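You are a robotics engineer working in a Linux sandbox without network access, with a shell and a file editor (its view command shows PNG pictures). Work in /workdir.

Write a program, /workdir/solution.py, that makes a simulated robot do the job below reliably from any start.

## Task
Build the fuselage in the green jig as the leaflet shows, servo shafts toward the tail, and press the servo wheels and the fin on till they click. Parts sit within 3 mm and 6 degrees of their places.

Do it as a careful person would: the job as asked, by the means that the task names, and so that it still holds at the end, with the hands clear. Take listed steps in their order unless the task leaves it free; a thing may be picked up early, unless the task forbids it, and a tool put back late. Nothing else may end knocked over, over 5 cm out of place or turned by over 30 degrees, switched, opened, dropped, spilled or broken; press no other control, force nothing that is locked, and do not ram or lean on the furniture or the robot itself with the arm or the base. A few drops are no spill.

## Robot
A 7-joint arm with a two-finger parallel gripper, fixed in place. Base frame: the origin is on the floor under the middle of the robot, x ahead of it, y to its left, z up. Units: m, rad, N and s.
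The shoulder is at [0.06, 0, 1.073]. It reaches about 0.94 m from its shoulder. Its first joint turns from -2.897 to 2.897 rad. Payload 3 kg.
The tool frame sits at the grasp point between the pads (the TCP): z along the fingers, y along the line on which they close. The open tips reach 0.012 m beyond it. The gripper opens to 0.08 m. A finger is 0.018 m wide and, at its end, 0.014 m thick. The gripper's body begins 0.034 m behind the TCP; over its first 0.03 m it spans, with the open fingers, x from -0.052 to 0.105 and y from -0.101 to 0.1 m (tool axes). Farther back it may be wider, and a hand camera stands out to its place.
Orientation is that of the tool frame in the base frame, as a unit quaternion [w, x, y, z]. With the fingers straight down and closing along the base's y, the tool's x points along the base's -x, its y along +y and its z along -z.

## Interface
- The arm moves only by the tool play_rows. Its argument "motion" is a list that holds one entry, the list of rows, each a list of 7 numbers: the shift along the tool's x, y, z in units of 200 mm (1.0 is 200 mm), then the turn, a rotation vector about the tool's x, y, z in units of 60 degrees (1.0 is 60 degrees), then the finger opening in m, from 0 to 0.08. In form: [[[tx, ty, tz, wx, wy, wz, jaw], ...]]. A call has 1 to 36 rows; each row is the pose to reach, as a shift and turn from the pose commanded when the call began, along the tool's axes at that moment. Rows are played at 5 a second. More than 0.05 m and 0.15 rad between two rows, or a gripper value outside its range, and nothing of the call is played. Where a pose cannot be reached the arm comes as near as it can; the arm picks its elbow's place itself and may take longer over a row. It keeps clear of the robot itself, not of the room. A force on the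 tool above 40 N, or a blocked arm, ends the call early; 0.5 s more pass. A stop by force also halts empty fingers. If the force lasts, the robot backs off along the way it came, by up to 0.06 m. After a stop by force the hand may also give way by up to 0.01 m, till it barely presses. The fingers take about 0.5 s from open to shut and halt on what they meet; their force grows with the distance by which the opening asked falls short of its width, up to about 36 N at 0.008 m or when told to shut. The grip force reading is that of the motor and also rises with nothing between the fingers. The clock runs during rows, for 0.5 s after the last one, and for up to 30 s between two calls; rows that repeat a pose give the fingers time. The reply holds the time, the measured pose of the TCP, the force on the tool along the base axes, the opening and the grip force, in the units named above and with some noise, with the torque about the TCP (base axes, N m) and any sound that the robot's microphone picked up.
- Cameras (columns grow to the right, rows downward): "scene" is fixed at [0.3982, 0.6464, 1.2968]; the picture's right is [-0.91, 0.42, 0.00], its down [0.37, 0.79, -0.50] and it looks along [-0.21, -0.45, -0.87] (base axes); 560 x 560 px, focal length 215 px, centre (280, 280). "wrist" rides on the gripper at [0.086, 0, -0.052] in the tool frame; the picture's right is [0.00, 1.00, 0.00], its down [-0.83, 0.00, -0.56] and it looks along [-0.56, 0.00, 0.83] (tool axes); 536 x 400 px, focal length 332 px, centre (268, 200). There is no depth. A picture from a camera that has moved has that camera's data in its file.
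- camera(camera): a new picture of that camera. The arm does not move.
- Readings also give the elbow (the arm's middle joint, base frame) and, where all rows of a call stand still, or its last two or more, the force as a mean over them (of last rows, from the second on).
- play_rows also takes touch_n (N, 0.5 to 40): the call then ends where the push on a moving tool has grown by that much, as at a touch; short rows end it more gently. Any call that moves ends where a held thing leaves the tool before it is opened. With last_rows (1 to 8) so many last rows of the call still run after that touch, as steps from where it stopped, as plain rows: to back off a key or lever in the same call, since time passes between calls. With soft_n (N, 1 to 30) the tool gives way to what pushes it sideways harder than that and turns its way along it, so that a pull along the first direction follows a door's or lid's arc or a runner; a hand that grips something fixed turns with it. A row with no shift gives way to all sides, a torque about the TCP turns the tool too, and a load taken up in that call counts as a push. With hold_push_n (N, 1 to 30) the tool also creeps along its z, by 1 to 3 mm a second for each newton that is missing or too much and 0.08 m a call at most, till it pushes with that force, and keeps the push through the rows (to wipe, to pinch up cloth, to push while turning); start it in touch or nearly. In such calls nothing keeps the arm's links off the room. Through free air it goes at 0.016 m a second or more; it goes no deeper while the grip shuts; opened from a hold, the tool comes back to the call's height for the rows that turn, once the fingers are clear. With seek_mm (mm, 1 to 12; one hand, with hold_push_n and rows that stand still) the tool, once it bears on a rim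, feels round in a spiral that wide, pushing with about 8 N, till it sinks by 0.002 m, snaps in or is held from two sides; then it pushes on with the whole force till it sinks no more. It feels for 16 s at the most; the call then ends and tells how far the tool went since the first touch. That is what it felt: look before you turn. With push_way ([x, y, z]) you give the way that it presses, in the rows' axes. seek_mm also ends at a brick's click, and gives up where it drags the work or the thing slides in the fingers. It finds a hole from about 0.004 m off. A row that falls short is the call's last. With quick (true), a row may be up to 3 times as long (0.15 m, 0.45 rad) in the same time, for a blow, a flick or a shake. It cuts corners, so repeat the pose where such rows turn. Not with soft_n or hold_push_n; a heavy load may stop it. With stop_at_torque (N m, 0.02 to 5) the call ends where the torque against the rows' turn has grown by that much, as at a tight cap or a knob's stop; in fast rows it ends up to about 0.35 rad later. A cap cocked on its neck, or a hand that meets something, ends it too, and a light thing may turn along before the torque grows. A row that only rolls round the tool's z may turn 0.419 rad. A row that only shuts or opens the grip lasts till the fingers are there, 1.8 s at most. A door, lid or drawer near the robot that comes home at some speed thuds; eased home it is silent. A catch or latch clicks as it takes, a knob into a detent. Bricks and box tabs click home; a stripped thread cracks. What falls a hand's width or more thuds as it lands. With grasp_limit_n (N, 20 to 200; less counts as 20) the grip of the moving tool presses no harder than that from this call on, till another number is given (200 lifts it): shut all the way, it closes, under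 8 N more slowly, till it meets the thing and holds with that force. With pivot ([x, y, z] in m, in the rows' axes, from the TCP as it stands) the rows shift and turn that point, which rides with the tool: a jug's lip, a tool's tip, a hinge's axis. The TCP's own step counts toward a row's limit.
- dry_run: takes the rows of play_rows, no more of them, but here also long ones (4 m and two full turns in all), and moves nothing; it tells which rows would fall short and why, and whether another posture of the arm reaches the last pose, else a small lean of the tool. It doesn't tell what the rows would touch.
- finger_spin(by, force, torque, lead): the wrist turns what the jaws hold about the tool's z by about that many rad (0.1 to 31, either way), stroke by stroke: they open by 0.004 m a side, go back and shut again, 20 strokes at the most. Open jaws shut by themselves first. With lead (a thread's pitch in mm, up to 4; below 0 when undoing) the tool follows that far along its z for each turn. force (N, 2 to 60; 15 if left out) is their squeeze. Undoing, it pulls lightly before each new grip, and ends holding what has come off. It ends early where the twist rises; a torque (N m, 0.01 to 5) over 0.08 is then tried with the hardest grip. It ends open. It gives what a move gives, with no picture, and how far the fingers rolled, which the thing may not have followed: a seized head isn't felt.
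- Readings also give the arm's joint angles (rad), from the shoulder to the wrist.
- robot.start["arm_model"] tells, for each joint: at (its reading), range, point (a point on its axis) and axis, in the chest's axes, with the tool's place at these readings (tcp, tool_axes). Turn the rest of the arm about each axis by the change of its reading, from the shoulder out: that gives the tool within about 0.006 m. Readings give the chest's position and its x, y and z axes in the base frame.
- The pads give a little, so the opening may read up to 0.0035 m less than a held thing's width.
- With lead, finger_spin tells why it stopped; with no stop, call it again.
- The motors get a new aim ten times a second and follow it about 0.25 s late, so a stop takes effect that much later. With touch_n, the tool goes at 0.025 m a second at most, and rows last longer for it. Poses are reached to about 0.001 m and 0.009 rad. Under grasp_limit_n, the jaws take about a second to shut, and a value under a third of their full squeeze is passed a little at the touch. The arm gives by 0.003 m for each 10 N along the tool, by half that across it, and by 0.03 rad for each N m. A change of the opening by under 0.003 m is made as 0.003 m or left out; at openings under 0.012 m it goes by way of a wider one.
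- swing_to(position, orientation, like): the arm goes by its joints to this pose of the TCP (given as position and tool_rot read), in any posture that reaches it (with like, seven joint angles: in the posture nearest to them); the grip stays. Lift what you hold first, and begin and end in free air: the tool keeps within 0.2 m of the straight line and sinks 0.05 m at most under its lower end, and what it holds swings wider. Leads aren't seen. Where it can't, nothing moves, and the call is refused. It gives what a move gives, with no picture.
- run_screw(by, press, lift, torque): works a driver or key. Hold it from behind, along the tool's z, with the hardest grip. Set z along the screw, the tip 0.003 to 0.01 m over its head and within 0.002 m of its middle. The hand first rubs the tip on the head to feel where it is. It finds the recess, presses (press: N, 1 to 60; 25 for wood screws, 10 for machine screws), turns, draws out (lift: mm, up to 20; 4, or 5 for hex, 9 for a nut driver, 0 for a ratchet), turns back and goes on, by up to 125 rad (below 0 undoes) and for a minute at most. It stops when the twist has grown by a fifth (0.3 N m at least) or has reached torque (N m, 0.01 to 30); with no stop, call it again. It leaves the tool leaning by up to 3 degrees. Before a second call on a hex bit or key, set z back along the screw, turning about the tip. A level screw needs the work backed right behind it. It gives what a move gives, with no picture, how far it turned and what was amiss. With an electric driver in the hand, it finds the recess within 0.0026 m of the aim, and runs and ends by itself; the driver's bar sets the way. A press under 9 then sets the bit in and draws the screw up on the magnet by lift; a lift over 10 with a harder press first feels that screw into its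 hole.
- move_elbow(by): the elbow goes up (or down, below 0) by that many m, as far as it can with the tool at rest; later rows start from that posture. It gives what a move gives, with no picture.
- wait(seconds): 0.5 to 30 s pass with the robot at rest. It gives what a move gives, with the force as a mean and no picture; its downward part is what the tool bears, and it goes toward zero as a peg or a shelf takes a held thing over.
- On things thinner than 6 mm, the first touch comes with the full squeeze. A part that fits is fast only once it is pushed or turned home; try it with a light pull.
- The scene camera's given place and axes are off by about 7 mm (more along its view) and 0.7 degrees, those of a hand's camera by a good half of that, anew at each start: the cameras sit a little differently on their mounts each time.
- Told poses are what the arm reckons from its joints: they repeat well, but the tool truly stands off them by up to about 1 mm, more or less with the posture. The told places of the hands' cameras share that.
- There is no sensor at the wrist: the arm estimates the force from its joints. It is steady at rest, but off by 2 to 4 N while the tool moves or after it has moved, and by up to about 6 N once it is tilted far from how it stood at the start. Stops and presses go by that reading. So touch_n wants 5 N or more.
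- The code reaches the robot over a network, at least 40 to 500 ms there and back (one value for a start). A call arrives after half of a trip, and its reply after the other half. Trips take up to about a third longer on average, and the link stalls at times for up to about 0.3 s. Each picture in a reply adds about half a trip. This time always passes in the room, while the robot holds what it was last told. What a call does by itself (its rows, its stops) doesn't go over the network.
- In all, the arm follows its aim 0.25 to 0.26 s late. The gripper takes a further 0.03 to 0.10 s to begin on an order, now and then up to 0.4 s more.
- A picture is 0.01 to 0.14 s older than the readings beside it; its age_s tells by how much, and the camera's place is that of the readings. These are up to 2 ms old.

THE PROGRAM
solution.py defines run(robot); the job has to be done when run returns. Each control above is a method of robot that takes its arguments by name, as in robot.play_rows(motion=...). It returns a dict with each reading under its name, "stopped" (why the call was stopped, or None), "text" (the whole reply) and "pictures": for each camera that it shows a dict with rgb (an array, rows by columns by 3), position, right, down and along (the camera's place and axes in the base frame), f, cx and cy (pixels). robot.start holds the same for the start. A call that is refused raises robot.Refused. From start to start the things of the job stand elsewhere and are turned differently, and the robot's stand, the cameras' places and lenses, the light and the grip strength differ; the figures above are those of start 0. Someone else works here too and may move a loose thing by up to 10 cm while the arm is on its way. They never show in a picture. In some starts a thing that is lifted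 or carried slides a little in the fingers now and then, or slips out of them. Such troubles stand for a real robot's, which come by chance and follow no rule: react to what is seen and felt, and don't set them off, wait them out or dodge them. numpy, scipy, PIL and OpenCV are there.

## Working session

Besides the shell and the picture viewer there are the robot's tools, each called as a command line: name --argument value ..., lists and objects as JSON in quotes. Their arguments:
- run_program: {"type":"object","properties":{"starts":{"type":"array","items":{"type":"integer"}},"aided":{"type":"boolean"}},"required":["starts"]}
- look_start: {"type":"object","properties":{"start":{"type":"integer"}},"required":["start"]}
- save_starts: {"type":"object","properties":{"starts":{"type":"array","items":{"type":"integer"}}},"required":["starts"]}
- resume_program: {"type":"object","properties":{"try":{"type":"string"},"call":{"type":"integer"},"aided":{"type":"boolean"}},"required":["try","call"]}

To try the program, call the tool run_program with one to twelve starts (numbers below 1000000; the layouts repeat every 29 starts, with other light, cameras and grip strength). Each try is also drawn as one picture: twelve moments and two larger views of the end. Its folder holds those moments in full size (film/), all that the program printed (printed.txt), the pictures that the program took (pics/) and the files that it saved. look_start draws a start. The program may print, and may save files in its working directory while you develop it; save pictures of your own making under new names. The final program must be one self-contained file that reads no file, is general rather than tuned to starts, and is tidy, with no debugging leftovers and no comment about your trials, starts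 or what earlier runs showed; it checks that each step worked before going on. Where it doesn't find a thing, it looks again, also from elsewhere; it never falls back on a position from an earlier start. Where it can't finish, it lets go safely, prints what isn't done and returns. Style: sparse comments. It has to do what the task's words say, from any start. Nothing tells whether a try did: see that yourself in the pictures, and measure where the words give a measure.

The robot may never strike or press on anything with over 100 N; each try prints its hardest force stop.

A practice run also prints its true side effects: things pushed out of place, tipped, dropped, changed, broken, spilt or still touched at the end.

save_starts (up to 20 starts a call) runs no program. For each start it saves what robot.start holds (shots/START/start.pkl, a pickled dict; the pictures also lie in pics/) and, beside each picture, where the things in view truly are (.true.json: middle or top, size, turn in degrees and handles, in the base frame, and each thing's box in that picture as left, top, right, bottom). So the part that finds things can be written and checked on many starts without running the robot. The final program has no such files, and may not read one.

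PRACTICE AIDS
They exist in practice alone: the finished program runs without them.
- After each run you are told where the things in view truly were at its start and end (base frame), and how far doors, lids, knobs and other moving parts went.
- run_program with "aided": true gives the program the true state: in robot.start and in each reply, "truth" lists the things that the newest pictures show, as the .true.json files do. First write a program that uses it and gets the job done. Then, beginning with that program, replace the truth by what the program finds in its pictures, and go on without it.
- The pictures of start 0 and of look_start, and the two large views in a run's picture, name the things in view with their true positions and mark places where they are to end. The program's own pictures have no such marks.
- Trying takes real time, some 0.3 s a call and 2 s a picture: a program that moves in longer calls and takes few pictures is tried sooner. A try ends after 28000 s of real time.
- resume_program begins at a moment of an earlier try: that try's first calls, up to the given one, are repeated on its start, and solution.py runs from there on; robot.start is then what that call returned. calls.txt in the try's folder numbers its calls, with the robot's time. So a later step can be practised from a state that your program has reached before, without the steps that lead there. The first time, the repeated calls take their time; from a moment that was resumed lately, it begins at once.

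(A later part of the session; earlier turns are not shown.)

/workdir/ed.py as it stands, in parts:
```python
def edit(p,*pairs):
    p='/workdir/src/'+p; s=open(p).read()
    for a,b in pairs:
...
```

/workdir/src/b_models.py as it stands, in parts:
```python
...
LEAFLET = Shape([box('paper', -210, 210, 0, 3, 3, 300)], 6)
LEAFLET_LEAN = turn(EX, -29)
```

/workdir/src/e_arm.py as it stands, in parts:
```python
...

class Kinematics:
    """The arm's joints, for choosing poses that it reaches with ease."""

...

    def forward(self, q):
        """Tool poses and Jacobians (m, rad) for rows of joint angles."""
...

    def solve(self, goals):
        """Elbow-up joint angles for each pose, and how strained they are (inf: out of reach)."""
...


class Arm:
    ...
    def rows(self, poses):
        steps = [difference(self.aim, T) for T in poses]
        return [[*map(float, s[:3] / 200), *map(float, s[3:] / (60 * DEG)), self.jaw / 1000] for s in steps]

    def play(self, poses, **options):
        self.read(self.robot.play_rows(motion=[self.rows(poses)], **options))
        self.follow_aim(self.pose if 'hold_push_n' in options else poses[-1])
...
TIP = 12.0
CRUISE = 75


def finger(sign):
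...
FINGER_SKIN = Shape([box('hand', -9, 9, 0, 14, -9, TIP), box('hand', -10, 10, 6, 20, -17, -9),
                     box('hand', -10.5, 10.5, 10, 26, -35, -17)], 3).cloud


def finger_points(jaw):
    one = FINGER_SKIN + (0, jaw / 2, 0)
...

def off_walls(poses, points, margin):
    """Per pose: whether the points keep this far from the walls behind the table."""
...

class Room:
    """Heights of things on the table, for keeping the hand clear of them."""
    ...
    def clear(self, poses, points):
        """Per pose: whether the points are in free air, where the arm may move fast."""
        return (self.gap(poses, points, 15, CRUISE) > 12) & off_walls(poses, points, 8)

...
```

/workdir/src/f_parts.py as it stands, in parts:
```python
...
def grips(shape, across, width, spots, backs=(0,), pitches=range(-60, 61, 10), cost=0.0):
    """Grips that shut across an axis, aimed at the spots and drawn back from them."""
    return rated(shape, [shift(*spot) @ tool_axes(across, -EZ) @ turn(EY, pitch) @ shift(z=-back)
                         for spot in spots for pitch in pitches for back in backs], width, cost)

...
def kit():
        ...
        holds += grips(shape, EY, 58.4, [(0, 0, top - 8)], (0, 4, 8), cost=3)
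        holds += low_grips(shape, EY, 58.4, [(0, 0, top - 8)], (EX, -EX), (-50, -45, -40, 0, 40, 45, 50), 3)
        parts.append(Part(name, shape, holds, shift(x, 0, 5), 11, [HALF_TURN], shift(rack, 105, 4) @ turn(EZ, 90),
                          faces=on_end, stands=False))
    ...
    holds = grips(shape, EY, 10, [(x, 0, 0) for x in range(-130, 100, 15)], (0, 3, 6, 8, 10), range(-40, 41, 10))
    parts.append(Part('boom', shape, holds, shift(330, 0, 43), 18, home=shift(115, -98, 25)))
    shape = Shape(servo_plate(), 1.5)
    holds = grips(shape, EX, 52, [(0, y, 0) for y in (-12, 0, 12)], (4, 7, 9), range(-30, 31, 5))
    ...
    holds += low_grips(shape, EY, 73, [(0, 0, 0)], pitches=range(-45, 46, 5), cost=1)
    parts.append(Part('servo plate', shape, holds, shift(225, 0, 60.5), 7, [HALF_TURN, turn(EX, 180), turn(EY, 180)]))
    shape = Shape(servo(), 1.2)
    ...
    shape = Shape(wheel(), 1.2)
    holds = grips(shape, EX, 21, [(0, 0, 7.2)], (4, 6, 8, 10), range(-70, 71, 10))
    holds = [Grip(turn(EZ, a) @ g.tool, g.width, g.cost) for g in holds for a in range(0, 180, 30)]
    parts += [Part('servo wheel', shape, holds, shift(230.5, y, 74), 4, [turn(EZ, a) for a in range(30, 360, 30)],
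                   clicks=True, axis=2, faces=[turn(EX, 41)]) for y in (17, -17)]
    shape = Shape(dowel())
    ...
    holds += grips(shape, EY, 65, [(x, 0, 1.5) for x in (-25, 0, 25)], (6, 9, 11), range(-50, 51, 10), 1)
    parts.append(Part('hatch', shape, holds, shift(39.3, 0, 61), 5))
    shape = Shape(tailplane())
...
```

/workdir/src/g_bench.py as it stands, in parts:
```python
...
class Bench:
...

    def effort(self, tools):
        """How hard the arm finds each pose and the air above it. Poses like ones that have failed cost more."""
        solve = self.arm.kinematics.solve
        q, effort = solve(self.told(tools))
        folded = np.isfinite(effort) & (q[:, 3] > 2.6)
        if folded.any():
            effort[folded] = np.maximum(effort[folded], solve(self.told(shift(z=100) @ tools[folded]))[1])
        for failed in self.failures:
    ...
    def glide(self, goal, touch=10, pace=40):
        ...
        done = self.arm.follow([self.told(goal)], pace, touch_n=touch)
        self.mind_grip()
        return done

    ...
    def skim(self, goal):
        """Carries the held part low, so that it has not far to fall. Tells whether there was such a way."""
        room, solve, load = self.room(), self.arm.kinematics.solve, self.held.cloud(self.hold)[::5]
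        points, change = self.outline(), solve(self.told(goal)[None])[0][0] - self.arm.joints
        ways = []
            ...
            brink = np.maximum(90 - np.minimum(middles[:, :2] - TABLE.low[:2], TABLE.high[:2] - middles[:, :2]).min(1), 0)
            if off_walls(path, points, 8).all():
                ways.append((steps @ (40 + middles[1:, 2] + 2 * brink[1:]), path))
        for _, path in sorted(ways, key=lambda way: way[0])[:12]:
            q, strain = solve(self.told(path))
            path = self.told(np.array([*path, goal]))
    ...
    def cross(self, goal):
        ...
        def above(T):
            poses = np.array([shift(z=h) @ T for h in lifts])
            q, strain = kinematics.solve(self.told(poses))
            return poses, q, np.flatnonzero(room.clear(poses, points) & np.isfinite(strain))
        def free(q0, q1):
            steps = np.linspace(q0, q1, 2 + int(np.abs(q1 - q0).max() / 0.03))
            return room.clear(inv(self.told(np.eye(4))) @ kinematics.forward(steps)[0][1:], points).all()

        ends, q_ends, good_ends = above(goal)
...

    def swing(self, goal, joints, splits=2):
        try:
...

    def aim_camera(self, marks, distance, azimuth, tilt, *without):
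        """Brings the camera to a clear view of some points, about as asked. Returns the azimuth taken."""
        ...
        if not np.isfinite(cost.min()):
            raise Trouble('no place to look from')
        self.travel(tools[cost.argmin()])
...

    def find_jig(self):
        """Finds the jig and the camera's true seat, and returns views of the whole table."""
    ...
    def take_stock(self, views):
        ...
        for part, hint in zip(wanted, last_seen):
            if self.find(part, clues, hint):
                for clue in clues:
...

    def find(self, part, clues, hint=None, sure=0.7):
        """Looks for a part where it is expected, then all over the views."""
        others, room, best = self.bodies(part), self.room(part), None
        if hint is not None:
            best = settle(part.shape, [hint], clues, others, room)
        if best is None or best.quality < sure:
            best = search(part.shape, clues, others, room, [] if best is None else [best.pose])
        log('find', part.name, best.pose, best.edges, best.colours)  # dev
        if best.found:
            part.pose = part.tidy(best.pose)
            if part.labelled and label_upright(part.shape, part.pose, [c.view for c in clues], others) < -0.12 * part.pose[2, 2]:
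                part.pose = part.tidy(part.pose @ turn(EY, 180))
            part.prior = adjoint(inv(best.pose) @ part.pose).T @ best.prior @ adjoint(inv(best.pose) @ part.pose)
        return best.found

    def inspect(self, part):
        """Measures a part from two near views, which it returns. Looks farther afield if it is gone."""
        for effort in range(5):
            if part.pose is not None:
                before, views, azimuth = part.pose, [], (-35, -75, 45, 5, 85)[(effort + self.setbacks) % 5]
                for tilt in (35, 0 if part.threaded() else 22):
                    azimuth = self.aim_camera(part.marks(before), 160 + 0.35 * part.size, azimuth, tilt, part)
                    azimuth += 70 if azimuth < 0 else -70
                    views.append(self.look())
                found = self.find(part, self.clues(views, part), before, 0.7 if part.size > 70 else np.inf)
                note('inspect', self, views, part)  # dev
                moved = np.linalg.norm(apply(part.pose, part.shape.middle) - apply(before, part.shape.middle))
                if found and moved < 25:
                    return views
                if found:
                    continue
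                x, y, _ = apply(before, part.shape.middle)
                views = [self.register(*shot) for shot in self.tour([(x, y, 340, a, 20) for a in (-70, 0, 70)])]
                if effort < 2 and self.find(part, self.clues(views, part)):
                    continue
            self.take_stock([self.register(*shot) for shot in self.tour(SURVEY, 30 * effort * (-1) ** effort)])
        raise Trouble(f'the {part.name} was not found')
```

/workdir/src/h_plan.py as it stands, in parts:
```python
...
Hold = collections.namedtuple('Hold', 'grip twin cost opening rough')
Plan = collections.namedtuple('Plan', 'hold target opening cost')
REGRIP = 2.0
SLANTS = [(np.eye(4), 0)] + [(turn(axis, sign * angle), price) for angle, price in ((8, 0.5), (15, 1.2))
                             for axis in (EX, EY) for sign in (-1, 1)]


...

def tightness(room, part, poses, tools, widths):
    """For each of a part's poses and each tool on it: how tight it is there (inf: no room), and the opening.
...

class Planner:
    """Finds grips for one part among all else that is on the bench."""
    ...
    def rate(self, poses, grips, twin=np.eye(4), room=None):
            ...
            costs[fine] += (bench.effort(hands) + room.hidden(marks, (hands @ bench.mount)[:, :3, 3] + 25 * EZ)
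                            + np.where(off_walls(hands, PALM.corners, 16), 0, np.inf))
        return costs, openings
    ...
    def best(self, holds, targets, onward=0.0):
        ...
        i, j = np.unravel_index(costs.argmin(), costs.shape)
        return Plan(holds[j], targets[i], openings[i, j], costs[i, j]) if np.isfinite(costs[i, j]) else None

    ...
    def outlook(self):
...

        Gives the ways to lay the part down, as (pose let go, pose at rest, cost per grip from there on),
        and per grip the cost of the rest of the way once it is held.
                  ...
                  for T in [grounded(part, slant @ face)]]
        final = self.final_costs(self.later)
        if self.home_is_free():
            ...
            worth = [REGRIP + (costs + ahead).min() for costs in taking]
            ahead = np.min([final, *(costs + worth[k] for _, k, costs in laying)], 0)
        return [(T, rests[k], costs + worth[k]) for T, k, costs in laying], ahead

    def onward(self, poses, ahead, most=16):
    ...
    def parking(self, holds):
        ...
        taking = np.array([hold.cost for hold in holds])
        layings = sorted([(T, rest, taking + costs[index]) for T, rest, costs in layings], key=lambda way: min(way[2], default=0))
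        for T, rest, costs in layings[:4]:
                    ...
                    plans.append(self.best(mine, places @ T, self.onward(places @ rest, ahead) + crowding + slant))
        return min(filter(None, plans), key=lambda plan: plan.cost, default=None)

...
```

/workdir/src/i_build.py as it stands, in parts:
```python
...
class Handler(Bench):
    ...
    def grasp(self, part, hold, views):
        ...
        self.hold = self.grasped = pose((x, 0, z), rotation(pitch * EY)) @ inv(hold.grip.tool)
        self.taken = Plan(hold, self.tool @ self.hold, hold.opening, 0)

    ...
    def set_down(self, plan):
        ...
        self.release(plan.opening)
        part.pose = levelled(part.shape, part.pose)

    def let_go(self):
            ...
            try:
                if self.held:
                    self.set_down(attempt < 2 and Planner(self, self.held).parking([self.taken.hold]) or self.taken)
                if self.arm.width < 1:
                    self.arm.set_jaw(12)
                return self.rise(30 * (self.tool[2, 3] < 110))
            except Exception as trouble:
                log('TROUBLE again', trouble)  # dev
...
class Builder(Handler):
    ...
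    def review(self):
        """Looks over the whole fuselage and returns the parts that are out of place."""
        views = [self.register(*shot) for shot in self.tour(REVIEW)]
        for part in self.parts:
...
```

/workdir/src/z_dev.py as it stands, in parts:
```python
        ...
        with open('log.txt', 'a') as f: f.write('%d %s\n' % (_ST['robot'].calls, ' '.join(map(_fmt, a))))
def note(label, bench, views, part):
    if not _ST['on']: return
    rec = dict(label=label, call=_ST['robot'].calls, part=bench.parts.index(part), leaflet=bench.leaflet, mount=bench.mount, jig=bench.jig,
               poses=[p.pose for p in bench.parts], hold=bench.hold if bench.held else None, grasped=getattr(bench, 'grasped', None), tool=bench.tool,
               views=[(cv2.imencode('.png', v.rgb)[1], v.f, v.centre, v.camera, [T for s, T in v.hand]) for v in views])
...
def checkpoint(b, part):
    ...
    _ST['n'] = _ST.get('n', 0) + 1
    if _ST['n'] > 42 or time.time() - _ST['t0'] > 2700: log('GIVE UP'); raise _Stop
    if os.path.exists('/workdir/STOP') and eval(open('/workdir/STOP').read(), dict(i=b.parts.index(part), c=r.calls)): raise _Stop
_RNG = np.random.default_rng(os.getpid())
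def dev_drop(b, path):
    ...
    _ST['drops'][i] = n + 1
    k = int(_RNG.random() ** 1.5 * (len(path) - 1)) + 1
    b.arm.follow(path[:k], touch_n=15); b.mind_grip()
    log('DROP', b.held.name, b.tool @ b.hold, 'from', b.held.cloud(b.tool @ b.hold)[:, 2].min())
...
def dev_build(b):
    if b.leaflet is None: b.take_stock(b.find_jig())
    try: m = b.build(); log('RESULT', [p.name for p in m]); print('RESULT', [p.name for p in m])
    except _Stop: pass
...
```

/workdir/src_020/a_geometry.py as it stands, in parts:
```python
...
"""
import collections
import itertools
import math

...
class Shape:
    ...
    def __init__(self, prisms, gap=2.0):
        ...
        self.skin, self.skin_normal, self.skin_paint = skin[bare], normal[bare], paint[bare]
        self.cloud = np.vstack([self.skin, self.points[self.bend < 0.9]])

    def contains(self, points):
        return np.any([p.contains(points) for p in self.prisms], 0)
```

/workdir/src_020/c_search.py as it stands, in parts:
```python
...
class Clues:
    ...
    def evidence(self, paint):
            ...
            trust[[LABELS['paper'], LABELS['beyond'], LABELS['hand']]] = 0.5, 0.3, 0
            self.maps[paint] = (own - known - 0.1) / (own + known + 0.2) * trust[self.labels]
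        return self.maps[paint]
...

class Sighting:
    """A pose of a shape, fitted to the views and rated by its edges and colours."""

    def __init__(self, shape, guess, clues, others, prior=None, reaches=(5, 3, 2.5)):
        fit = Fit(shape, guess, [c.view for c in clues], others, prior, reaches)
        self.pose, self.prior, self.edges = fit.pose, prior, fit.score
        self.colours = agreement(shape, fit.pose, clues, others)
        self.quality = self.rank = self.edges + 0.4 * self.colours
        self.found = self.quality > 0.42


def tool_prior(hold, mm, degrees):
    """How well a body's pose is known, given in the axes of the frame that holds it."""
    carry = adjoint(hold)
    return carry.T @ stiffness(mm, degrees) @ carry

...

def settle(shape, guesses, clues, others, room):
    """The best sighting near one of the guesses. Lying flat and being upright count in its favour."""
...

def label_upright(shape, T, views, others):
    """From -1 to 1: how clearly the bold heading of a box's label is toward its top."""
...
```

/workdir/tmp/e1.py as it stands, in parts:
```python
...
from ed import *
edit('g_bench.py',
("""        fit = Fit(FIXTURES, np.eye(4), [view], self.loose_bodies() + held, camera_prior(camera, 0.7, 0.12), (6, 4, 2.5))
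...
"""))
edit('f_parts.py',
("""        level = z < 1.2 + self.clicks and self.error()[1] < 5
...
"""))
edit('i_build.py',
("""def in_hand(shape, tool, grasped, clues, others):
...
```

```bash
cd /workdir
cat > tmp/e2.py <<'EOF'
import sys; sys.path.insert(0,'/workdir')
from ed import *
between('e_arm.py','    def forward(self, q):','    def solve(self, goals):','''    def chain(self, q):
        """Tool poses, joint axes and points on them, for rows of joint angles."""
        R, p = np.tile(np.eye(3), (len(q), 1, 1)), np.zeros((len(q), 3))
        axes, points = [], []
        for axis, point, angle in zip(self.axis, self.point, (q - self.rest).T):
            axes.append(R @ axis)
            points.append(R @ point + p)
            R = R @ Rotation.from_rotvec(angle[:, None] * axis).as_matrix()
            p = points[-1] - R @ point
        T = np.tile(np.eye(4), (len(q), 1, 1))
        T[:, :3, :3], T[:, :3, 3] = R @ self.tool[:3, :3], R @ self.tool[:3, 3] + p
        return T, np.stack(axes, 1), np.stack(points, 1)

    def forward(self, q):
        """Tool poses and Jacobians (m, rad)."""
        T, axes, points = self.chain(q)
        levers = T[:, None, :3, 3] - points
        return T, np.concatenate([np.cross(axes, levers / 1000), axes], 2).transpose(0, 2, 1)

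    def limbs(self, q):
        """The middles of four balls that cover the elbow and the forearm's end."""
        _, axes, points = self.chain(q)
        return points[:, [3, 3, 5, 5]] + axes[:, [3, 3, 5, 5]] * np.array([-55, 55, 0, 70])[:, None]

''')
between('e_arm.py','def off_walls(','class Room:','''def off_walls(points, margin):
    """Per set of points: whether it keeps this far from the two walls and from the workbench beside the table."""
    x, y, z = np.moveaxis(points, -1, 0)
    by_bench = (x > WORKBENCH_EDGE - margin) & (z < WORKBENCH_TOP + margin)
    return ((x > TABLE.low[0] + margin) & (y < TABLE.high[1] - margin) & ~by_bench).all(-1)


''')
edit('e_arm.py',
("CRUISE = 75\n","CRUISE = 75\nLIMB_RADIUS = 70\n"),
("off_walls(poses, points, 8)","off_walls(place_all(poses, points), 8)"),
("""        steps = [difference(self.aim, T) for T in poses]
""","""        steps = [difference(self.aim, T) for T in poses]
        for before, step in zip(steps, steps[1:]):
            if np.linalg.norm(step[3:] - before[3:]) > math.pi:
                step[3:] -= 2 * math.pi * unit(step[3:])
"""),
("def finger_points(jaw):","PALM_HULL = np.vstack([PALM.corners, PALM.cloud[::25]])\n\n\ndef finger_points(jaw):"),
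("3).cloud\n\n\nPALM_HULL","3).cloud\nPALM_HULL"),
)
edit('b_models.py',("LEAFLET_LEAN = turn(EX, -29)\n","LEAFLET_LEAN = turn(EX, -29)\nWORKBENCH_EDGE, WORKBENCH_TOP = 772, 132\n"))
edit('h_plan.py',("off_walls(hands, PALM.corners, 16)","off_walls(place_all(hands, PALM_HULL), 14)"))
edit('g_bench.py',
("""    def effort(self, tools):""","""    def limbs_free(self, q):
        return off_walls(apply(inv(self.told(np.eye(4))), self.arm.kinematics.limbs(q)), LIMB_RADIUS)

    def solve(self, tools):
        q, strain = self.arm.kinematics.solve(self.told(tools))
        return q, np.where(self.limbs_free(q), strain, np.inf)

    def effort(self, tools):"""),
("""        solve = self.arm.kinematics.solve
        q, effort = solve(self.told(tools))
""","""        q, effort = self.solve(tools)
"""),
("solve(self.told(shift(z=100) @ tools[folded]))[1]","self.solve(shift(z=100) @ tools[folded])[1]"),
("room, solve, load = self.room(), self.arm.kinematics.solve, self.held","room, load = self.room(), self.held"),
("solve(self.told(goal)[None])[0][0]","self.solve(goal[None])[0][0]"),
("off_walls(path, points, 8)","off_walls(place_all(path, points), 8)"),
("q, strain = solve(self.told(path))","q, strain = self.solve(path)"),
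("q, strain = kinematics.solve(self.told(poses))","q, strain = self.solve(poses)"),
("""            return room.clear(inv(self.told(np.eye(4))) @ kinematics.forward(steps)[0][1:], points).all()
""","""            tools = inv(self.told(np.eye(4))) @ kinematics.forward(steps[1:])[0]
            return room.clear(tools, points).all() and self.limbs_free(steps[len(steps) // 8:]).all()
"""),
)
between('g_bench.py','    def swing(self, goal, joints, splits=2):','        self.mind_grip()\n        if self.arm.stopped:','''    def swing(self, goal, joints, most=1.0):
        """Swings in short stretches, since a long one strays from the straight way of the joints."""
        count = math.ceil(np.abs(joints - self.arm.joints).max() / most)
        for q in np.linspace(self.arm.joints, joints, count + 1)[1:-1]:
            self.swing(self.arm.kinematics.forward(q[None])[0][0], q, 2 * most)
        try:
            self.arm.swing(goal, joints)
        except self.arm.robot.Refused as refusal:
            log('refused', refusal)  # dev
            raise Trouble('the arm cannot get there') from refusal
''')
edit('i_build.py',("""        if self.held:
            self.arm.follow([self.told(shift(z=-self.tool[2, 3]) @ self.tool)], 3, touch_n=7)
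            self.release(self.held_width + 14)
""","""        if self.held:
            self.arm.follow([self.told(shift(z=-self.tool[2, 3]) @ self.tool)], 3, touch_n=7)
            self.held.pose, self.held = self.tool @ self.hold, None
            self.arm.set_jaw(self.held_width + 14)
            self.arm.follow([self.told(shift(z=40) @ self.tool)], touch_n=20)
"""))
EOF
python3 tmp/e2.py; grep -c refused runs/02[03]_*/log.txt | grep -v ":0"; grep -h refused runs/02[03]_*/log.txt | cut -c1-200 | head; for f in runs/0{15,16,17,18,19,20,23}_*/log.txt; do grep -v drift $f | grep -B3 -A3 "slipped" | cut -c1-130 | sed "s|^|$(echo $f | cut -c6-16) |"; done 2>/dev/null | grep -v "=====\|left the tool" | head -90
```

```text
runs/020_start58/log.txt:2
runs/023_start78/log.txt:2
860 refused it found no way there; nothing moved
861 refused it found no way there; nothing moved
1141 refused it found no way there; nothing moved
1152 refused it found no way there; nothing moved
015_start10 183 down False 65.59 [1.1, 1.2, -0.3] [0.9 -0.0 0.5|-0.0 -0.2 0.0]
015_start10 185 gripped 2.70 3 [0.3, 1.0, -0.7] [0.9 -0.1 0.2|-0.0 -0.2 0.0]
015_start10 187 TROUBLE the window former slipped out of the fingers
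015_start10 195 find window former (354.4 105.3 3.5|-89.4 -0.2 -0.1) 0.66 0.71
015_start10 201 find window former (354.0 105.2 4.0|-89.4 -0.1 -0.1) 0.69 0.70
015_start15 50 down False 31.35 [0.1, -0.6, 1.1] [0.6 -0.6 -0.6|0.0 -0.1 0.1]
015_start15 52 gripped 21.50 22.00 [-0.1, -0.6, 1.0] [0.6 -0.6 -0.6|0.0 -0.1 0.1]
015_start15 54 TROUBLE the battery slipped out of the fingers
015_start15 62 find battery (659.0 43.1 14.9|-14.4 0.1 -90.0) 0.61 0.45
015_start15 68 find battery (659.0 43.1 14.9|165.7 -0.0 89.9) 0.66 0.51
015_start22 117 down False 25.06 [-0.3, 0.3, 4.1] [-0.3 -0.1 0.1|0.1 0.2 0.2]
015_start22 119 gripped 21.80 22.00 [-0.3, 0.5, 4.0] [-0.4 -0.0 0.2|0.1 0.2 0.2]
015_start22 121 TROUBLE the battery slipped out of the fingers
015_start22 138 review battery 0.00 0.00 (631.42 12.10)
015_start22 138 review receiver 0.42 0.81 (385.84 60.75)
020_start61 50 down True 31.97 [-1.3, 1.8, 0.9] [-0.4 -0.2 -1.8|0.2 -0.3 -0.1]
020_start61 52 gripped 9.10 10 [-3.3, 6.2, 0.6] [0.2 -0.1 -1.6|0.1 -0.2 0.1]
020_start61 56 TROUBLE the boom slipped out of the fingers 
020_start61 64 find battery (627.5 -224.5 15.8|-4.5 0.1 0.1) 0.47 0.60
020_start61 64 plan battery (45.0 0.0 35.0|0.0 0.0 0.0) (-3.1 0.0 17.7|0.0 -10.0 180.0) 22.00 36.00 36.00 False 0.99
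020_start61 --
020_start61 252 down False 48.11 [-0.4, 0.5, 0.2] [-0.0 0.1 -0.0|-0.1 0.2 0.1]
020_start61 254 gripped 2.30 3 [-0.4, 0.3, 0.1] [-0.0 0.1 0.2|-0.1 0.2 0.1]
020_start61 258 TROUBLE the low former slipped out of the fingers 
020_start61 265 find low former (583.1 0.3 43.0|-173.0 0.0 90.0) 0.89 -0.40
020_start61 271 find low former (689.4 87.4 17.3|99.4 -22.7 9.5) 0.16 0.12
020_start62 797 down False 23.70 [0.4, 1.0, 1.3] [0.2 -0.2 -0.2|-0.2 0.1 -0.1]
020_start62 799 gripped 35.30 36 [0.8, 0.6, 1.8] [0.2 0.0 0.1|0.1 0.3 -0.0]
020_start62 802 TROUBLE the hatch slipped out of the fingers 
020_start62 811 find hatch (465.7 242.5 4.9|22.1 -0.0 -0.6) 0.59 0.48
020_start62 822 squared 252 0 66.10 [0.1, 1.1, 0.2]
020_start64 555 down True 16.25 [-0.2, -0.3, 2.1] [-0.1 0.4 -1.0|0.2 0.0 0.3]
020_start64 557 gripped 19.20 21 [-0.3, -0.4, 1.9] [-0.2 0.4 -1.0|0.2 0.0 0.3]
020_start64 559 TROUBLE the servo wheel slipped out of the fingers 
020_start64 567 find servo wheel (649.3 -89.5 41.9|-141.1 16.5 1.6) 0.25 0.49
020_start64 573 find servo wheel (515.6 -91.6 1.7|159.1 -37.9 26.9) 0.42 0.41
020_start65 627 down True 31.47 [-2.3, -2.9, 1.6] [0.3 -0.3 0.5|-0.0 0.0 0.0]
020_start65 629 gripped 71.60 73 [-2.3, -3.7, 2.2] [0.1 0.1 0.5|-0.0 -0.5 0.1]
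020_start65 630 !! play_rows TOUCH 
020_start65 630 TROUBLE the servo plate slipped out of the fingers 
020_start65 631 !! play_rows TOUCH 
020_start65 631 TROUBLE again the hand is caught: stopped in row 1: the force on the tool changed by as much as was asked; the commanded pose 
020_start65 632 !! play_rows TOUCH 
020_start67 522 down True 17.19 [-1.2, -1.7, 0.4] [0.6 -0.1 -1.8|-0.1 -0.1 0.1]
020_start67 524 gripped 19.40 21 [-1.1, -1.9, 0.3] [0.5 -0.1 -1.8|-0.1 -0.1 0.1]
020_start67 527 TROUBLE the servo wheel slipped out of the fingers 
020_start67 535 find servo wheel (521.8 -224.0 10.5|-152.1 -0.0 90.0) 0.54 0.36
020_start67 541 find servo wheel (102.9 119.2 4.0|121.4 0.0 0.0) 0.00 0.00
020_start69 341 down False 63.75 [-1.0, -1.4, 0.4] [0.0 0.1 -0.3|-0.1 0.2 0.0]
020_start69 343 gripped 2.70 3 [-0.9, -1.3, -0.2] [0.3 -0.4 -0.3|-0.4 -0.1 0.0]
020_start69 344 TROUBLE the side slipped out of the fingers 
020_start69 352 find side (115.6 -153.1 5.8|0.1 -0.1 0.0) 0.77 0.78
020_start69 352 plan side (135.0 31.0 16.0|0.0 0.0 0.0) (0.0 0.0 58.0|0.0 0.0 180.0) 3 17.00 17.00 False 0.83
023_start71 327 down False False 64.50 [1.8, -0.6, 1.9] [0.0 0.5 0.7|-0.1 -0.0 -0.1]
023_start71 329 gripped 2.90 3 [0.6, -0.5, 1.8] [0.1 0.3 0.8|-0.0 0.0 -0.0]
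023_start71 332 TROUBLE the side slipped out of the fingers 
023_start71 341 find side (118.7 -142.9 12.9|-4.6 -5.2 0.3) 0.78 0.80
023_start71 341 plan side (135.0 31.0 16.0|0.0 0.0 0.0) (0.0 0.0 58.0|0.0 0.0 180.0) 3 17.00 17.00 False 0.85
023_start74 259 gripped 2.40 3 [0.7, 1.2, 0.2] [0.1 -0.5 -0.1|-0.4 0.2 -0.1]
023_start74 265   firm 0.74 0.57 slid 0.81 0.57 0.87
023_start74 265 in hand False [-0.2 0.0 -0.2|0.2 0.1 0.0]
023_start74 266 TROUBLE the low former slipped out of the fingers 
023_start74 275 find low former (269.8 0.3 4.8|0.4 0.4 0.0) 0.65 0.77
023_start79 886 gripped 35.40 36 [1.0, 0.3, 0.6] [-0.9 0.1 0.3|0.2 0.1 -0.3]
023_start79 899 no low way
023_start79 900 TROUBLE the hatch slipped out of the fingers 
023_start79 911 find hatch (543.2 318.6 5.2|-119.7 -0.1 -0.1) 0.63 0.51
023_start79 923 squared 252 0 65.80 [0.6, -1.1, -0.8]
023_start80 876 gripped 35.30 36 [-0.1, 0.7, 0.0] [0.2 -0.2 -0.3|0.2 -0.2 0.3]
023_start80 887 no low way
023_start80 888 TROUBLE the hatch slipped out of the fingers 
023_start80 897 find hatch (590.1 234.8 5.1|122.9 0.1 0.1) 0.67 0.53
023_start80 909 squared 252 0 66.00 [-0.6, 0.0, 0.7]
```

```bash
cd /workdir
cat > tmp/e3.py <<'EOF'
import sys; sys.path.insert(0,'/workdir')
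from ed import *
between('g_bench.py','    def swing(self, goal, joints, most=1.0):','    def aim_camera','''    def swing(self, goal, joints, most=1.0):
        """Swings in short stretches, since a long one strays from the straight way of the joints."""
        steps = np.linspace(self.arm.joints, joints, 2 + int(np.abs(joints - self.arm.joints).max() / most))[1:]
        for T, q in zip([*self.arm.kinematics.forward(steps)[0][:-1], goal], steps):
            try:
                self.arm.swing(T, q)
            except self.arm.robot.Refused as refusal:
                log('refused', refusal)  # dev
                if most < 0.3:
                    raise Trouble('the arm cannot get there') from refusal
                self.swing(T, q, most / 2)
            self.mind_grip()
            if self.arm.stopped:
                raise Trouble(f'the swing was stopped: {self.arm.stopped}')

''')
between('c_search.py','class Sighting:','def tool_prior','''class Sighting:
    """A pose of a shape, fitted to the views and rated by its edges and colours."""

    def __init__(self, shape, guess, clues, others, prior=None, reaches=(5, 3, 2.5)):
        fit = Fit(shape, guess, [c.view for c in clues], others, prior, reaches)
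        self.pose, self.prior, self.edges = fit.pose, prior, fit.score * fit.samples / (fit.samples + 5)
        self.colours = agreement(shape, fit.pose, clues, others)
        self.quality = self.edges + 0.4 * self.colours

    @property
    def found(self):
        return self.quality > 0.42 and self.edges > 0.24 and self.colours > -0.15


''')
between('c_search.py','def settle(','def label_upright','''def misplacement(shape, T, others, room):
    """Roughly in mm: how far a pose floats over all else, or is sunk into it."""
    picks = slice(0, None, 1 + len(shape.skin) // 150)
    core = apply(T, shape.skin[picks] - 1.3 * shape.skin_normal[picks])
    sunk = np.any([other.contains(apply(inv(place), core)) for other, place in others], 0).mean()
    floating, lowest = room.gap([T], shape.cloud, 3)[0], apply(T, shape.corners)[:, 2].min()
    return max(floating - 2, 0) + max(-lowest - 1.5, 0) + 30 * sunk


def settle(shape, guesses, clues, others, room):
    """The best sighting near one of the guesses. Lying flat and being upright count in its favour."""
    ranked = []
    for guess in guesses:
        near = best_views(clues, shape, guess, 5)
        free = Sighting(shape, guess, near, others, stiffness(3, 8))
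        ranked.append((0, free))
        flat = rested(shape, free.pose, room) if (shape.high - shape.low).max() < 90 else None
        if flat is not None:
            prior = tool_prior(pose(axes=flat[:3, :3]), (3, 3, 0.12), (0.25, 0.25, 8))
            ranked.append((0.07, Sighting(shape, flat, near, others, prior, (8, 4, 2.5))))
    for _, seen in ranked:
        seen.quality -= 0.025 * misplacement(shape, seen.pose, others, room)
    return max(ranked, key=lambda entry: entry[0] + entry[1].quality + 0.03 * entry[1].pose[2, 2])[1]


''')
edit('c_search.py',("""            self.maps[paint] = (own""","""            trust[[LABELS['table'], LABELS['paper']]] *= 0.35 if paint == 'white' else 1
            self.maps[paint] = (own"""))
between('g_bench.py','    def find(self, part, clues','zzz' and None,'''    def find(self, part, clues, hint=None, sure=0.7):
        """Looks for a part where it is expected, then all over the views. Returns the best sighting."""
        others, room, best = self.bodies(part), self.room(part), None
        if hint is not None:
            best = settle(part.shape, [hint], clues, others, room)
        if best is None or best.quality < sure:
            best = search(part.shape, clues, others, room, [] if best is None else [best.pose])
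        log('find', part.name, best.pose, best.edges, best.colours, best.quality, len(clues))  # dev
        if best.found:
            part.pose = part.tidy(best.pose)
            if part.labelled and label_upright(part.shape, part.pose, [c.view for c in clues], others) < -0.12 * part.pose[2, 2]:
                part.pose = part.tidy(part.pose @ turn(EY, 180))
            part.prior = adjoint(inv(best.pose) @ part.pose).T @ best.prior @ adjoint(inv(best.pose) @ part.pose)
        return best

    def near_views(self, part, guess, variant):
        views, azimuth = [], (-35, -75, 45, 5, 85)[variant % 5]
        for tilt in (35, 22):
            try:
                azimuth = self.aim_camera(part.marks(guess), 160 + 0.35 * part.size, azimuth, tilt, part)
            except NoView:
                break
            azimuth += 70 if azimuth < 0 else -70
            views.append(self.look())
        return views

    def inspect(self, part):
        """Measures a part from two near views, which it returns. Looks ever farther afield if it is gone."""
        guess, clues, misses = part.pose, [], 0
        x, y = (235, 0) if guess is None else apply(guess, part.shape.middle)[:2]
        for effort in range(9):
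            views = [] if guess is None else self.near_views(part, guess, effort + self.setbacks)
            if views:
                clues += self.clues(views, part)
                seen = self.find(part, clues[-len(views):], guess, 0.7 if part.size > 70 else np.inf)
                note('inspect', self, views, part, seen.pose)  # dev
                moved = np.linalg.norm(apply(seen.pose, part.shape.middle) - apply(guess, part.shape.middle))
                if seen.found and moved < 25:
                    return views
                if seen.found:
                    guess = seen.pose
                    continue
            misses += 1
            if misses % 3 == 0 or not clues:
                views = self.views(SURVEY, 10 * misses * (-1) ** misses)
                self.take_stock(views)
                clues, guess = self.clues([c.view for c in clues] + views, part), part.pose
                note('stock', self, views, part, guess)  # dev
            elif misses == 1:
                views = self.views([(x, y, 300, azimuth, 20) for azimuth in (-70, 0, 70)])
                clues += self.clues(views, part)
            if misses % 3 or guess is None:
                guess = self.find(part, clues).pose
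                note('wide', self, views * (misses == 1), part, guess)  # dev
        raise Trouble(f'the {part.name} was not found')
''')
edit('g_bench.py',("if self.find(part, clues, hint):","if self.find(part, clues, hint).found:"),
("raise Trouble('no place to look from')","raise NoView('no place to look from')"),
("    def find_jig(self):","""    def views(self, stations, turned=0):
        return [self.register(*shot) for shot in self.tour(stations, turned)]

    def find_jig(self):"""))
edit('e_arm.py',("class Kinematics:",'''class NoView(Trouble):
    """The camera cannot be brought to see something."""


class Kinematics:'''))
edit('i_build.py',("views = [self.register(*shot) for shot in self.tour(REVIEW)]","views = self.views(REVIEW)"))
edit('z_dev.py',("def note(label, bench, views, part):","def note(label, bench, views, part, at=None):"),
("poses=[p.pose for p in bench.parts]","poses=[p.pose if p is not part or at is None else at for p in bench.parts]"),
("    k = int(_RNG.random() ** 1.5 * (len(path) - 1)) + 1\n","""    k = int(_RNG.random() * (len(path) - 1)) + 1
    high = np.flatnonzero(path[:, 2, 3] > b.told(b.taken.target @ inv(b.hold))[2, 3] + _RNG.uniform(40, 70))
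    if len(high) and _RNG.random() < 0.6: k = high[0] + 1
"""),
("    if _ST['n'] > 42 or time.time() - _ST['t0'] > 2700: log('GIVE UP'); raise _Stop\n","    if not os.path.exists('/workdir/DROP') and _ST['n'] > 42 or time.time() - _ST['t0'] > 4000: log('GIVE UP'); raise _Stop\n"),
("    try: m = b.build();","""    if os.path.exists('/workdir/DROP'):
        try:
            for part in b.parts:
                b.setbacks = 0
                if any(not p.placed for p in b.parts if p.name in part.rests_on) and part.name != 'side': continue
                for _ in range(7):
                    if part.placed or b.setbacks > 3: break
                    checkpoint(b, part); b.attempt(b.advance, part)
                if not part.placed: log('FAILED', part.name)
        except _Stop: pass
        log('RESULT', [p.name for p in b.parts if not p.placed]); return True
    try: m = b.build();"""))
EOF
python3 tmp/e3.py && python3 build.py && cat sim.py | head -70
```

```text
2500 lines
"""sim.py layouts... : offline run of the planner with a perfect arm and perfect sight"""
__name0__=__name__; __name__='x'
exec(open('/workdir/tmp/t9.py').read())
class Ref(Exception): pass
class FakeArm:
    def __init__(s,b):
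        s.kinematics=b.arm.kinematics; s.pose=b.arm.pose; s.width=s.jaw=80; s.snaps=0; s.stopped=None; s.force=np.zeros(3); s.b=b
        s.joints=s.kinematics.solve([s.pose])[0][0]; s.robot=type('R',(),{'Refused':Ref})
    def follow(s,path,pace=40,**o):
        s.pose=path[-1]; q,st=s.kinematics.solve([s.pose]); s.joints=q[0]
        if not np.isfinite(st[0]): OUT.append('   ! unreachable '+ypr(s.b.tool)+' q4 %.2f'%q[0,3])
        return True
    def play(s,poses,**o):
        if o.get('hold_push_n',0)>=20: s.snaps+=1
    def set_jaw(s,mm): s.jaw=s.width=mm if mm else s.grip
    def rest(s,*a): pass
    def reaches(s,p): return True
    def swing(s,g,q): s.pose=g; s.joints=q
class Seen:
    def __init__(s,shape,T,*a,**k): s.pose=T; s.edges=s.colours=s.quality=s.score=1; s.found=True
Sighting=Fit=Seen
def in_hand(shape,tool,grasped,*a): return tool@grasped,False
def best_views(*a): return []
OUT=[]
def log(*a):
    if a[0] in('aside','TROUBLE','TROUBLE again','tour','no low way') or a[0]=='plan' and (VERB or a[-1]>6): OUT.append('   '+' '.join(map(_fmt,a)))
def checkpoint(*a): pass
def print_(*a): pass
Fitting.push=lambda s,d,**k: s.arm.follow([s.bench.told(s.short_of(max(d,0)))])
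class Sim(Builder):
    def look(s): return None
    def shoot(s): return None,None
    def register(s,*a): return None
    def clues(s,*a): return []
    def remeasure(s,*a): return True
    def find(s,part,*a,**k): part.prior=np.eye(6); return True
    def feel_down(s,goal,*a): s.glide(goal); return False
    def grasp(s,part,hold,views): s.arm.grip=hold.grip.width; super().grasp(part,hold,views)
    def set_down(s,plan):
        part=s.held; super().set_down(plan)
        if part.home is not None and np.allclose(plan.target,part.home): part.pose=part.home
        else: part.pose=shift(z=-part.cloud()[:,2].min())@part.pose
def make(f):
    b=offline(f); b.__class__=Sim; b.drift=np.eye(4); b.arm=FakeArm(b); return b
VERB=False
if __name0__=='__main__':
    import builtins,io,contextlib
    for n in sys.argv[1:]:
        if n=='-v': VERB=True; continue
        t=time.time(); b=make(n if '/' in n else f'lay/{n}.pkl'); OUT.clear()
        with contextlib.redirect_stdout(io.StringIO()):
            for p in b.parts:
                if not b.place(p): OUT.append('   FAILED '+p.name+' '+ypr(p.pose)); p.pose,p.placed=p.goal,True
        print(n,'%.0fs'%(time.time()-t)); print('\n'.join(dict.fromkeys(OUT)),flush=True)
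```

```bash
cd /workdir && cat > tmp/e4.py <<'EOF'
import sys; sys.path.insert(0,'/workdir')
from ed import *
edit('a_geometry.py',("import collections\n","import collections\nimport functools\n"))
edit('f_parts.py',
("""    return rated(shape, [shift(*spot) @ tool_axes(across, -EZ) @ turn(EY, pitch) @ shift(z=-back)
""","""    return rated(shape, [shift(*spot) @ tool_axes(across, EX if across[2] else -EZ) @ turn(EY, pitch) @ shift(z=-back)
"""),
("""        holds += low_grips(shape, EY, 58.4, [(0, 0, top - 8)], (EX, -EX), (-50, -45, -40, 0, 40, 45, 50), 3)
""","""        holds += grips(shape, EX, 3, [(0, 0, top / 2)], range(14, 45, 6), range(-180, 180, 20), 3)
        holds += low_grips(shape, EY, 58.4, [(0, 0, max(top - 18, 43))], (EX, -EX), range(-55, 56, 5), 3)
        holds += low_grips(shape, EY, 36, [(0, 0, 2)], (EX, -EX), range(-30, 31, 15), 3)
        holds += low_grips(shape, EZ, top - 12, [(0, y, top / 2 + 6) for y in (-29, 29)], (EX, -EX), (-15, 0, 15), 3)
"""),
("""    parts.append(Part('boom', shape, holds, shift(330, 0, 43), 18, home=shift(115, -98, 25)))
""","""    holds += grips(shape, EZ, 10, [(x, 0, 0) for x in range(-130, 100, 45)], (3, 8), all_round, 2)
    holds += grips(shape, EY, 10, [(x, 0, 0) for x in range(-130, 100, 45)], (3, 8), range(150, 211, 15), 2)
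    holds += grips(shape, EX, 14, [(-60, 0, 0)], (18, 19, 20), all_round, 2)
    parts.append(Part('boom', shape, holds, shift(330, 0, 43), 18, home=shift(115, -98, 25), faces=on_side))
"""),
("""    parts.append(Part('servo plate',""","""    holds += grips(shape, EZ, 3, [(0, 0, 0)], (18, 24, 30), range(-180, 180, 15), 3)
    parts.append(Part('servo plate',"""),
("""range(-70, 71, 10))
""","""range(-70, 71, 10))
    holds += grips(shape, EX, 21, [(0, 0, 7.2)], (5, 9), [*range(-130, -79, 10), *range(80, 131, 10)], 1)
    holds += low_grips(shape, EX, 21, [(0, 0, 7.2)], (EZ,), range(-50, 51, 5), 1)
"""),
("faces=[turn(EX, 41)]","faces=[turn(EX, 41), turn(EX, 90)]"),
("""    parts.append(Part('hatch',""","""    holds += grips(shape, EY, 65, [(x, 0, 1.5) for x in (-30, 0, 30)], (5, 9), range(60, 301, 10), 2)
    holds += grips(shape, EX, 72, [(0, y, -2.5) for y in (-24, 0, 24)], (10, 12, 14), range(120, 241, 10), 2)
    parts.append(Part('hatch',"""),
)
edit('h_plan.py',
("Plan = collections.namedtuple('Plan', 'hold target opening cost')","Plan = collections.namedtuple('Plan', 'hold target opening cost rest')"),
("""SLANTS = [(np.eye(4), 0)] + [(turn(axis, sign * angle), price) for angle, price in ((8, 0.5), (15, 1.2))
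                             for axis in (EX, EY) for sign in (-1, 1)]
""",""),
("""def tightness(""","""def slants(part, face):
    \"\"\"The attitudes from which the part, once let go, falls onto a face; each with its price.\"\"\"
    ways = [(face, 0)]
    for axis in (EX, EY, -EX, -EY):
        heights = [apply(grounded(part, turn(axis, angle) @ face), part.shape.centre)[2] for angle in range(3, 85, 3)]
        brink = 3 * np.argmax(np.r_[np.diff(heights), 0] <= 0)
        ways += [(turn(axis, angle) @ face, angle / 13) for angle in (8, 15, 25, 35, 50, 60, 68) if angle < brink - 1]
    return ways


def tightness("""),
("""class Planner:""","""@functools.cache
def handling(part):
    \"\"\"Per grip, on a bare table: the cost of taking the part off each face, and of each way to lay it there.\"\"\"
    tools, widths = np.array([g.tool for g in part.grips]), np.array([g.width for g in part.grips])

    def cost(T):
        return tightness(Room([np.zeros((1, 3))]), part, grounded(part, T)[None], tools, widths)[0][0]

    taking = [np.min([cost(face @ twin) for twin in part.twins], 0) + [g.cost for g in part.grips] for face in part.faces]
    laying = [(grounded(part, T), k, price, cost(T)) for k, face in enumerate(part.faces) for T, price in slants(part, face)]
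    return taking, laying


class Planner:"""),
("return Plan(holds[j], targets[i], openings[i, j], costs[i, j]) if","return Plan(holds[j], targets[i], openings[i, j], costs[i, j], targets[i]) if"),
)
between('h_plan.py','        Gives the ways to lay the part down','        final = self.final_costs(self.later)','''        Gives the ways to lay the part down, as (pose let go, pose at rest, price, cost per grip from there on),
        and per grip the cost of the rest of the way once it is held.
        """
        part, prices = self.part, np.array([g.cost for g in self.part.grips])
        taking, laying = handling(part)
''')
edit('h_plan.py',
("""            ahead = np.min([final, *(costs + worth[k] for _, k, costs in laying)], 0)
        return [(T, rests[k], costs + worth[k]) for T, k, costs in laying], ahead
""","""            ahead = np.min([final, *(price + costs + worth[k] for _, k, price, costs in laying)], 0)
        return [(T, grounded(part, part.faces[k]), price, price + costs + worth[k]) for T, k, price, costs in laying], ahead
"""))
between('h_plan.py','        layings = sorted(','        return min(filter(None, plans)','''        layings = [(*way, taking + costs[index]) for *way, costs in layings]
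        for T, rest, price, costs in sorted(layings, key=lambda way: min(way[-1], default=0))[:5]:
            mine = [holds[k] for k in varied([hold.grip for hold in holds], costs, 16)]
            if mine and costs.min() < min((plan.cost for plan in filter(None, plans)), default=np.inf) - 1:
                places, crowding = self.spots(T, np.array([hold.grip.tool for hold in mine[:6]]))
                plan = len(places) and self.best(mine, places @ T, self.onward(places @ rest, ahead) + crowding + price)
                if plan:
                    plans.append(plan._replace(rest=plan.target @ inv(T) @ rest))
''')
edit('a_geometry.py',("""        self.cloud = np.vstack([self.skin, self.points[self.bend < 0.9]])
""","""        self.cloud = np.vstack([self.skin, self.points[self.bend < 0.9]])

    @functools.cached_property
    def centre(self):
        grid = np.stack(np.meshgrid(*np.linspace(self.low, self.high, 61)[1::2].T), -1).reshape(-1, 3)
        return grid[self.contains(grid)].mean(0)
"""))
edit('i_build.py',("self.taken = Plan(hold, self.tool @ self.hold, hold.opening, 0)","self.taken = Plan(hold, self.tool @ self.hold, hold.opening, 0, part.pose)"),
("        part.pose = levelled(part.shape, part.pose)\n","        part.pose = plan.rest\n"))
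edit('../sim.py',("def in_hand(shape,tool","def in_hand(part,tool"),
("part.prior=np.eye(6); return True","part.prior=np.eye(6); return Seen(None,part.pose)"),
("""        if part.home is not None and np.allclose(plan.target,part.home): part.pose=part.home
        else: part.pose=shift(z=-part.cloud()[:,2].min())@part.pose
""","""        part.pose=part.tidy(part.pose)
"""),("def checkpoint(*a): pass","def checkpoint(*a): pass\ndef note(*a): pass"))
EOF
python3 tmp/e4.py && python3 build.py && cat > tmp/s2.py <<'EOF'
"""s2.py layout part attitude...: offline recovery from synthetic drop poses"""
__name__='y'
exec(open('/workdir/sim.py').read())
import io,contextlib
VERB=True
def case(lay,i,att,xy,yaw):
    b=make(f'lay/{lay}.pkl'); OUT.clear(); t=time.time()
    for p in b.parts[:i]: p.pose,p.placed,p.clicked=p.goal,True,p.clicks
    p=b.parts[i]; p.pose=p.tidy(shift(*xy)@turn(EZ,yaw)@grounded(p,att))
    with contextlib.redirect_stdout(io.StringIO()): ok=b.place(p)
    print(lay,p.name,ypr(att),xy,yaw,'OK' if ok else 'FAILED','%.0fs'%(time.time()-t)); print('\n'.join(x[:150] for x in dict.fromkeys(OUT)),flush=True)
if sys.argv[1]=='a':
    t=time.time(); K=kit(); print(time.time()-t,[(p.name,len(p.grips)) for p in K])
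    case(0,2,turn(EY,90),(-110,-20),30); case(0,5,turn(EY,-90),(-110,20),130); case(0,8,turn(EX,90),(120,-225),0);case(0,8,turn(EX,180),(120,-225),0)
else:
    case(0,12,turn(EX,180),(-110,0),0); case(0,16,turn(EX,180),(-110,0),20); case(0,16,turn(EX,127),(-110,0),20); case(0,18,turn(EX,90),(-110,0),20)
EOF
export OMP_NUM_THREADS=1 PYTHONWARNINGS=ignore; timeout 500 python3 tmp/s2.py a > tmp/o1 2>&1 & timeout 500 python3 tmp/s2.py b > tmp/o2 2>&1; wait; cat tmp/o1 tmp/o2
```

```text
2528 lines
1.6491007804870605 [('battery', 1512), ('receiver', 1416), ('firewall', 564), ('window former', 634), ('forked former', 588), ('low former', 526), ('side', 174), ('side', 174), ('boom', 2270), ('servo plate', 792), ('servo', 1380), ('servo', 1380), ('servo wheel', 1512), ('servo wheel', 1512), ('dowel', 220), ('dowel', 220), ('hatch', 838), ('tailplane', 532), ('fin', 124)]
0 firewall (0.0 0.0 0.0 | 0.0 90.0 0.0) (-110, -20) 30 FAILED 44s
   aside boom (115.0 -98.0 25.0|0.0 0.0 0.0) (-100.0 0.0 6.0|0.0 0.0 180.0) 10 24.00 32.00 False 7.29
   TROUBLE the firewall cannot be gripped 
0 low former (0.0 0.0 0.0 | 0.0 -90.0 0.0) (-110, 20) 130 FAILED 30s
   aside boom (115.0 -98.0 25.0|0.0 0.0 0.0) (-100.0 0.0 6.0|0.0 0.0 180.0) 10 24.00 32.00 False 7.29
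   TROUBLE the low former cannot be gripped 
0 boom (0.0 0.0 0.0 | 0.0 0.0 90.0) (120, -225) 0 OK 12s
   aside boom (-91.9 -78.2 12.0|-60.0 0.0 35.0) (-60.0 17.9 6.5|-90.0 -70.0 180.0) 14 28.00 28.00 False 11.58
   plan boom (330.0 0.0 43.0|0.0 0.0 0.0) (35.0 0.0 6.0|180.0 0.0 180.0) 10 24.00 24.00 False 1.14
0 boom (0.0 0.0 0.0 | 0.0 0.0 180.0) (120, -225) 0 FAILED 56s
   aside boom (-90.1 -77.2 14.3|120.0 0.0 -115.0) (-60.0 -12.2 -14.6|90.0 40.0 -0.0) 14 36.00 28.00 False 22.04
   aside boom (-5.0 151.2 12.0|180.0 0.0 -90.0) (-60.0 -17.7 3.1|-90.0 80.0 -180.0) 14 28.00 28.00 False 16.76
   aside boom (-131.2 -50.0 12.0|-90.0 0.0 -90.0) (-60.0 -17.7 3.1|90.0 -80.0 180.0) 14 28.00 28.00 False 15.88
   TROUBLE the boom cannot be gripped 
0 servo wheel (0.0 0.0 0.0 | 0.0 0.0 180.0) (-110, 0) 0 FAILED 24s
   TROUBLE the servo wheel cannot be gripped 
0 hatch (0.0 0.0 0.0 | 0.0 0.0 180.0) (-110, 0) 20 FAILED 15s
   TROUBLE the hatch cannot be gripped 
0 hatch (0.0 0.0 0.0 | 0.0 0.0 127.0) (-110, 0) 20 FAILED 12s
   TROUBLE the hatch cannot be gripped 
0 fin (0.0 0.0 0.0 | 0.0 0.0 90.0) (-110, 0) 20 FAILED 7s
   TROUBLE the fin cannot be gripped 
```

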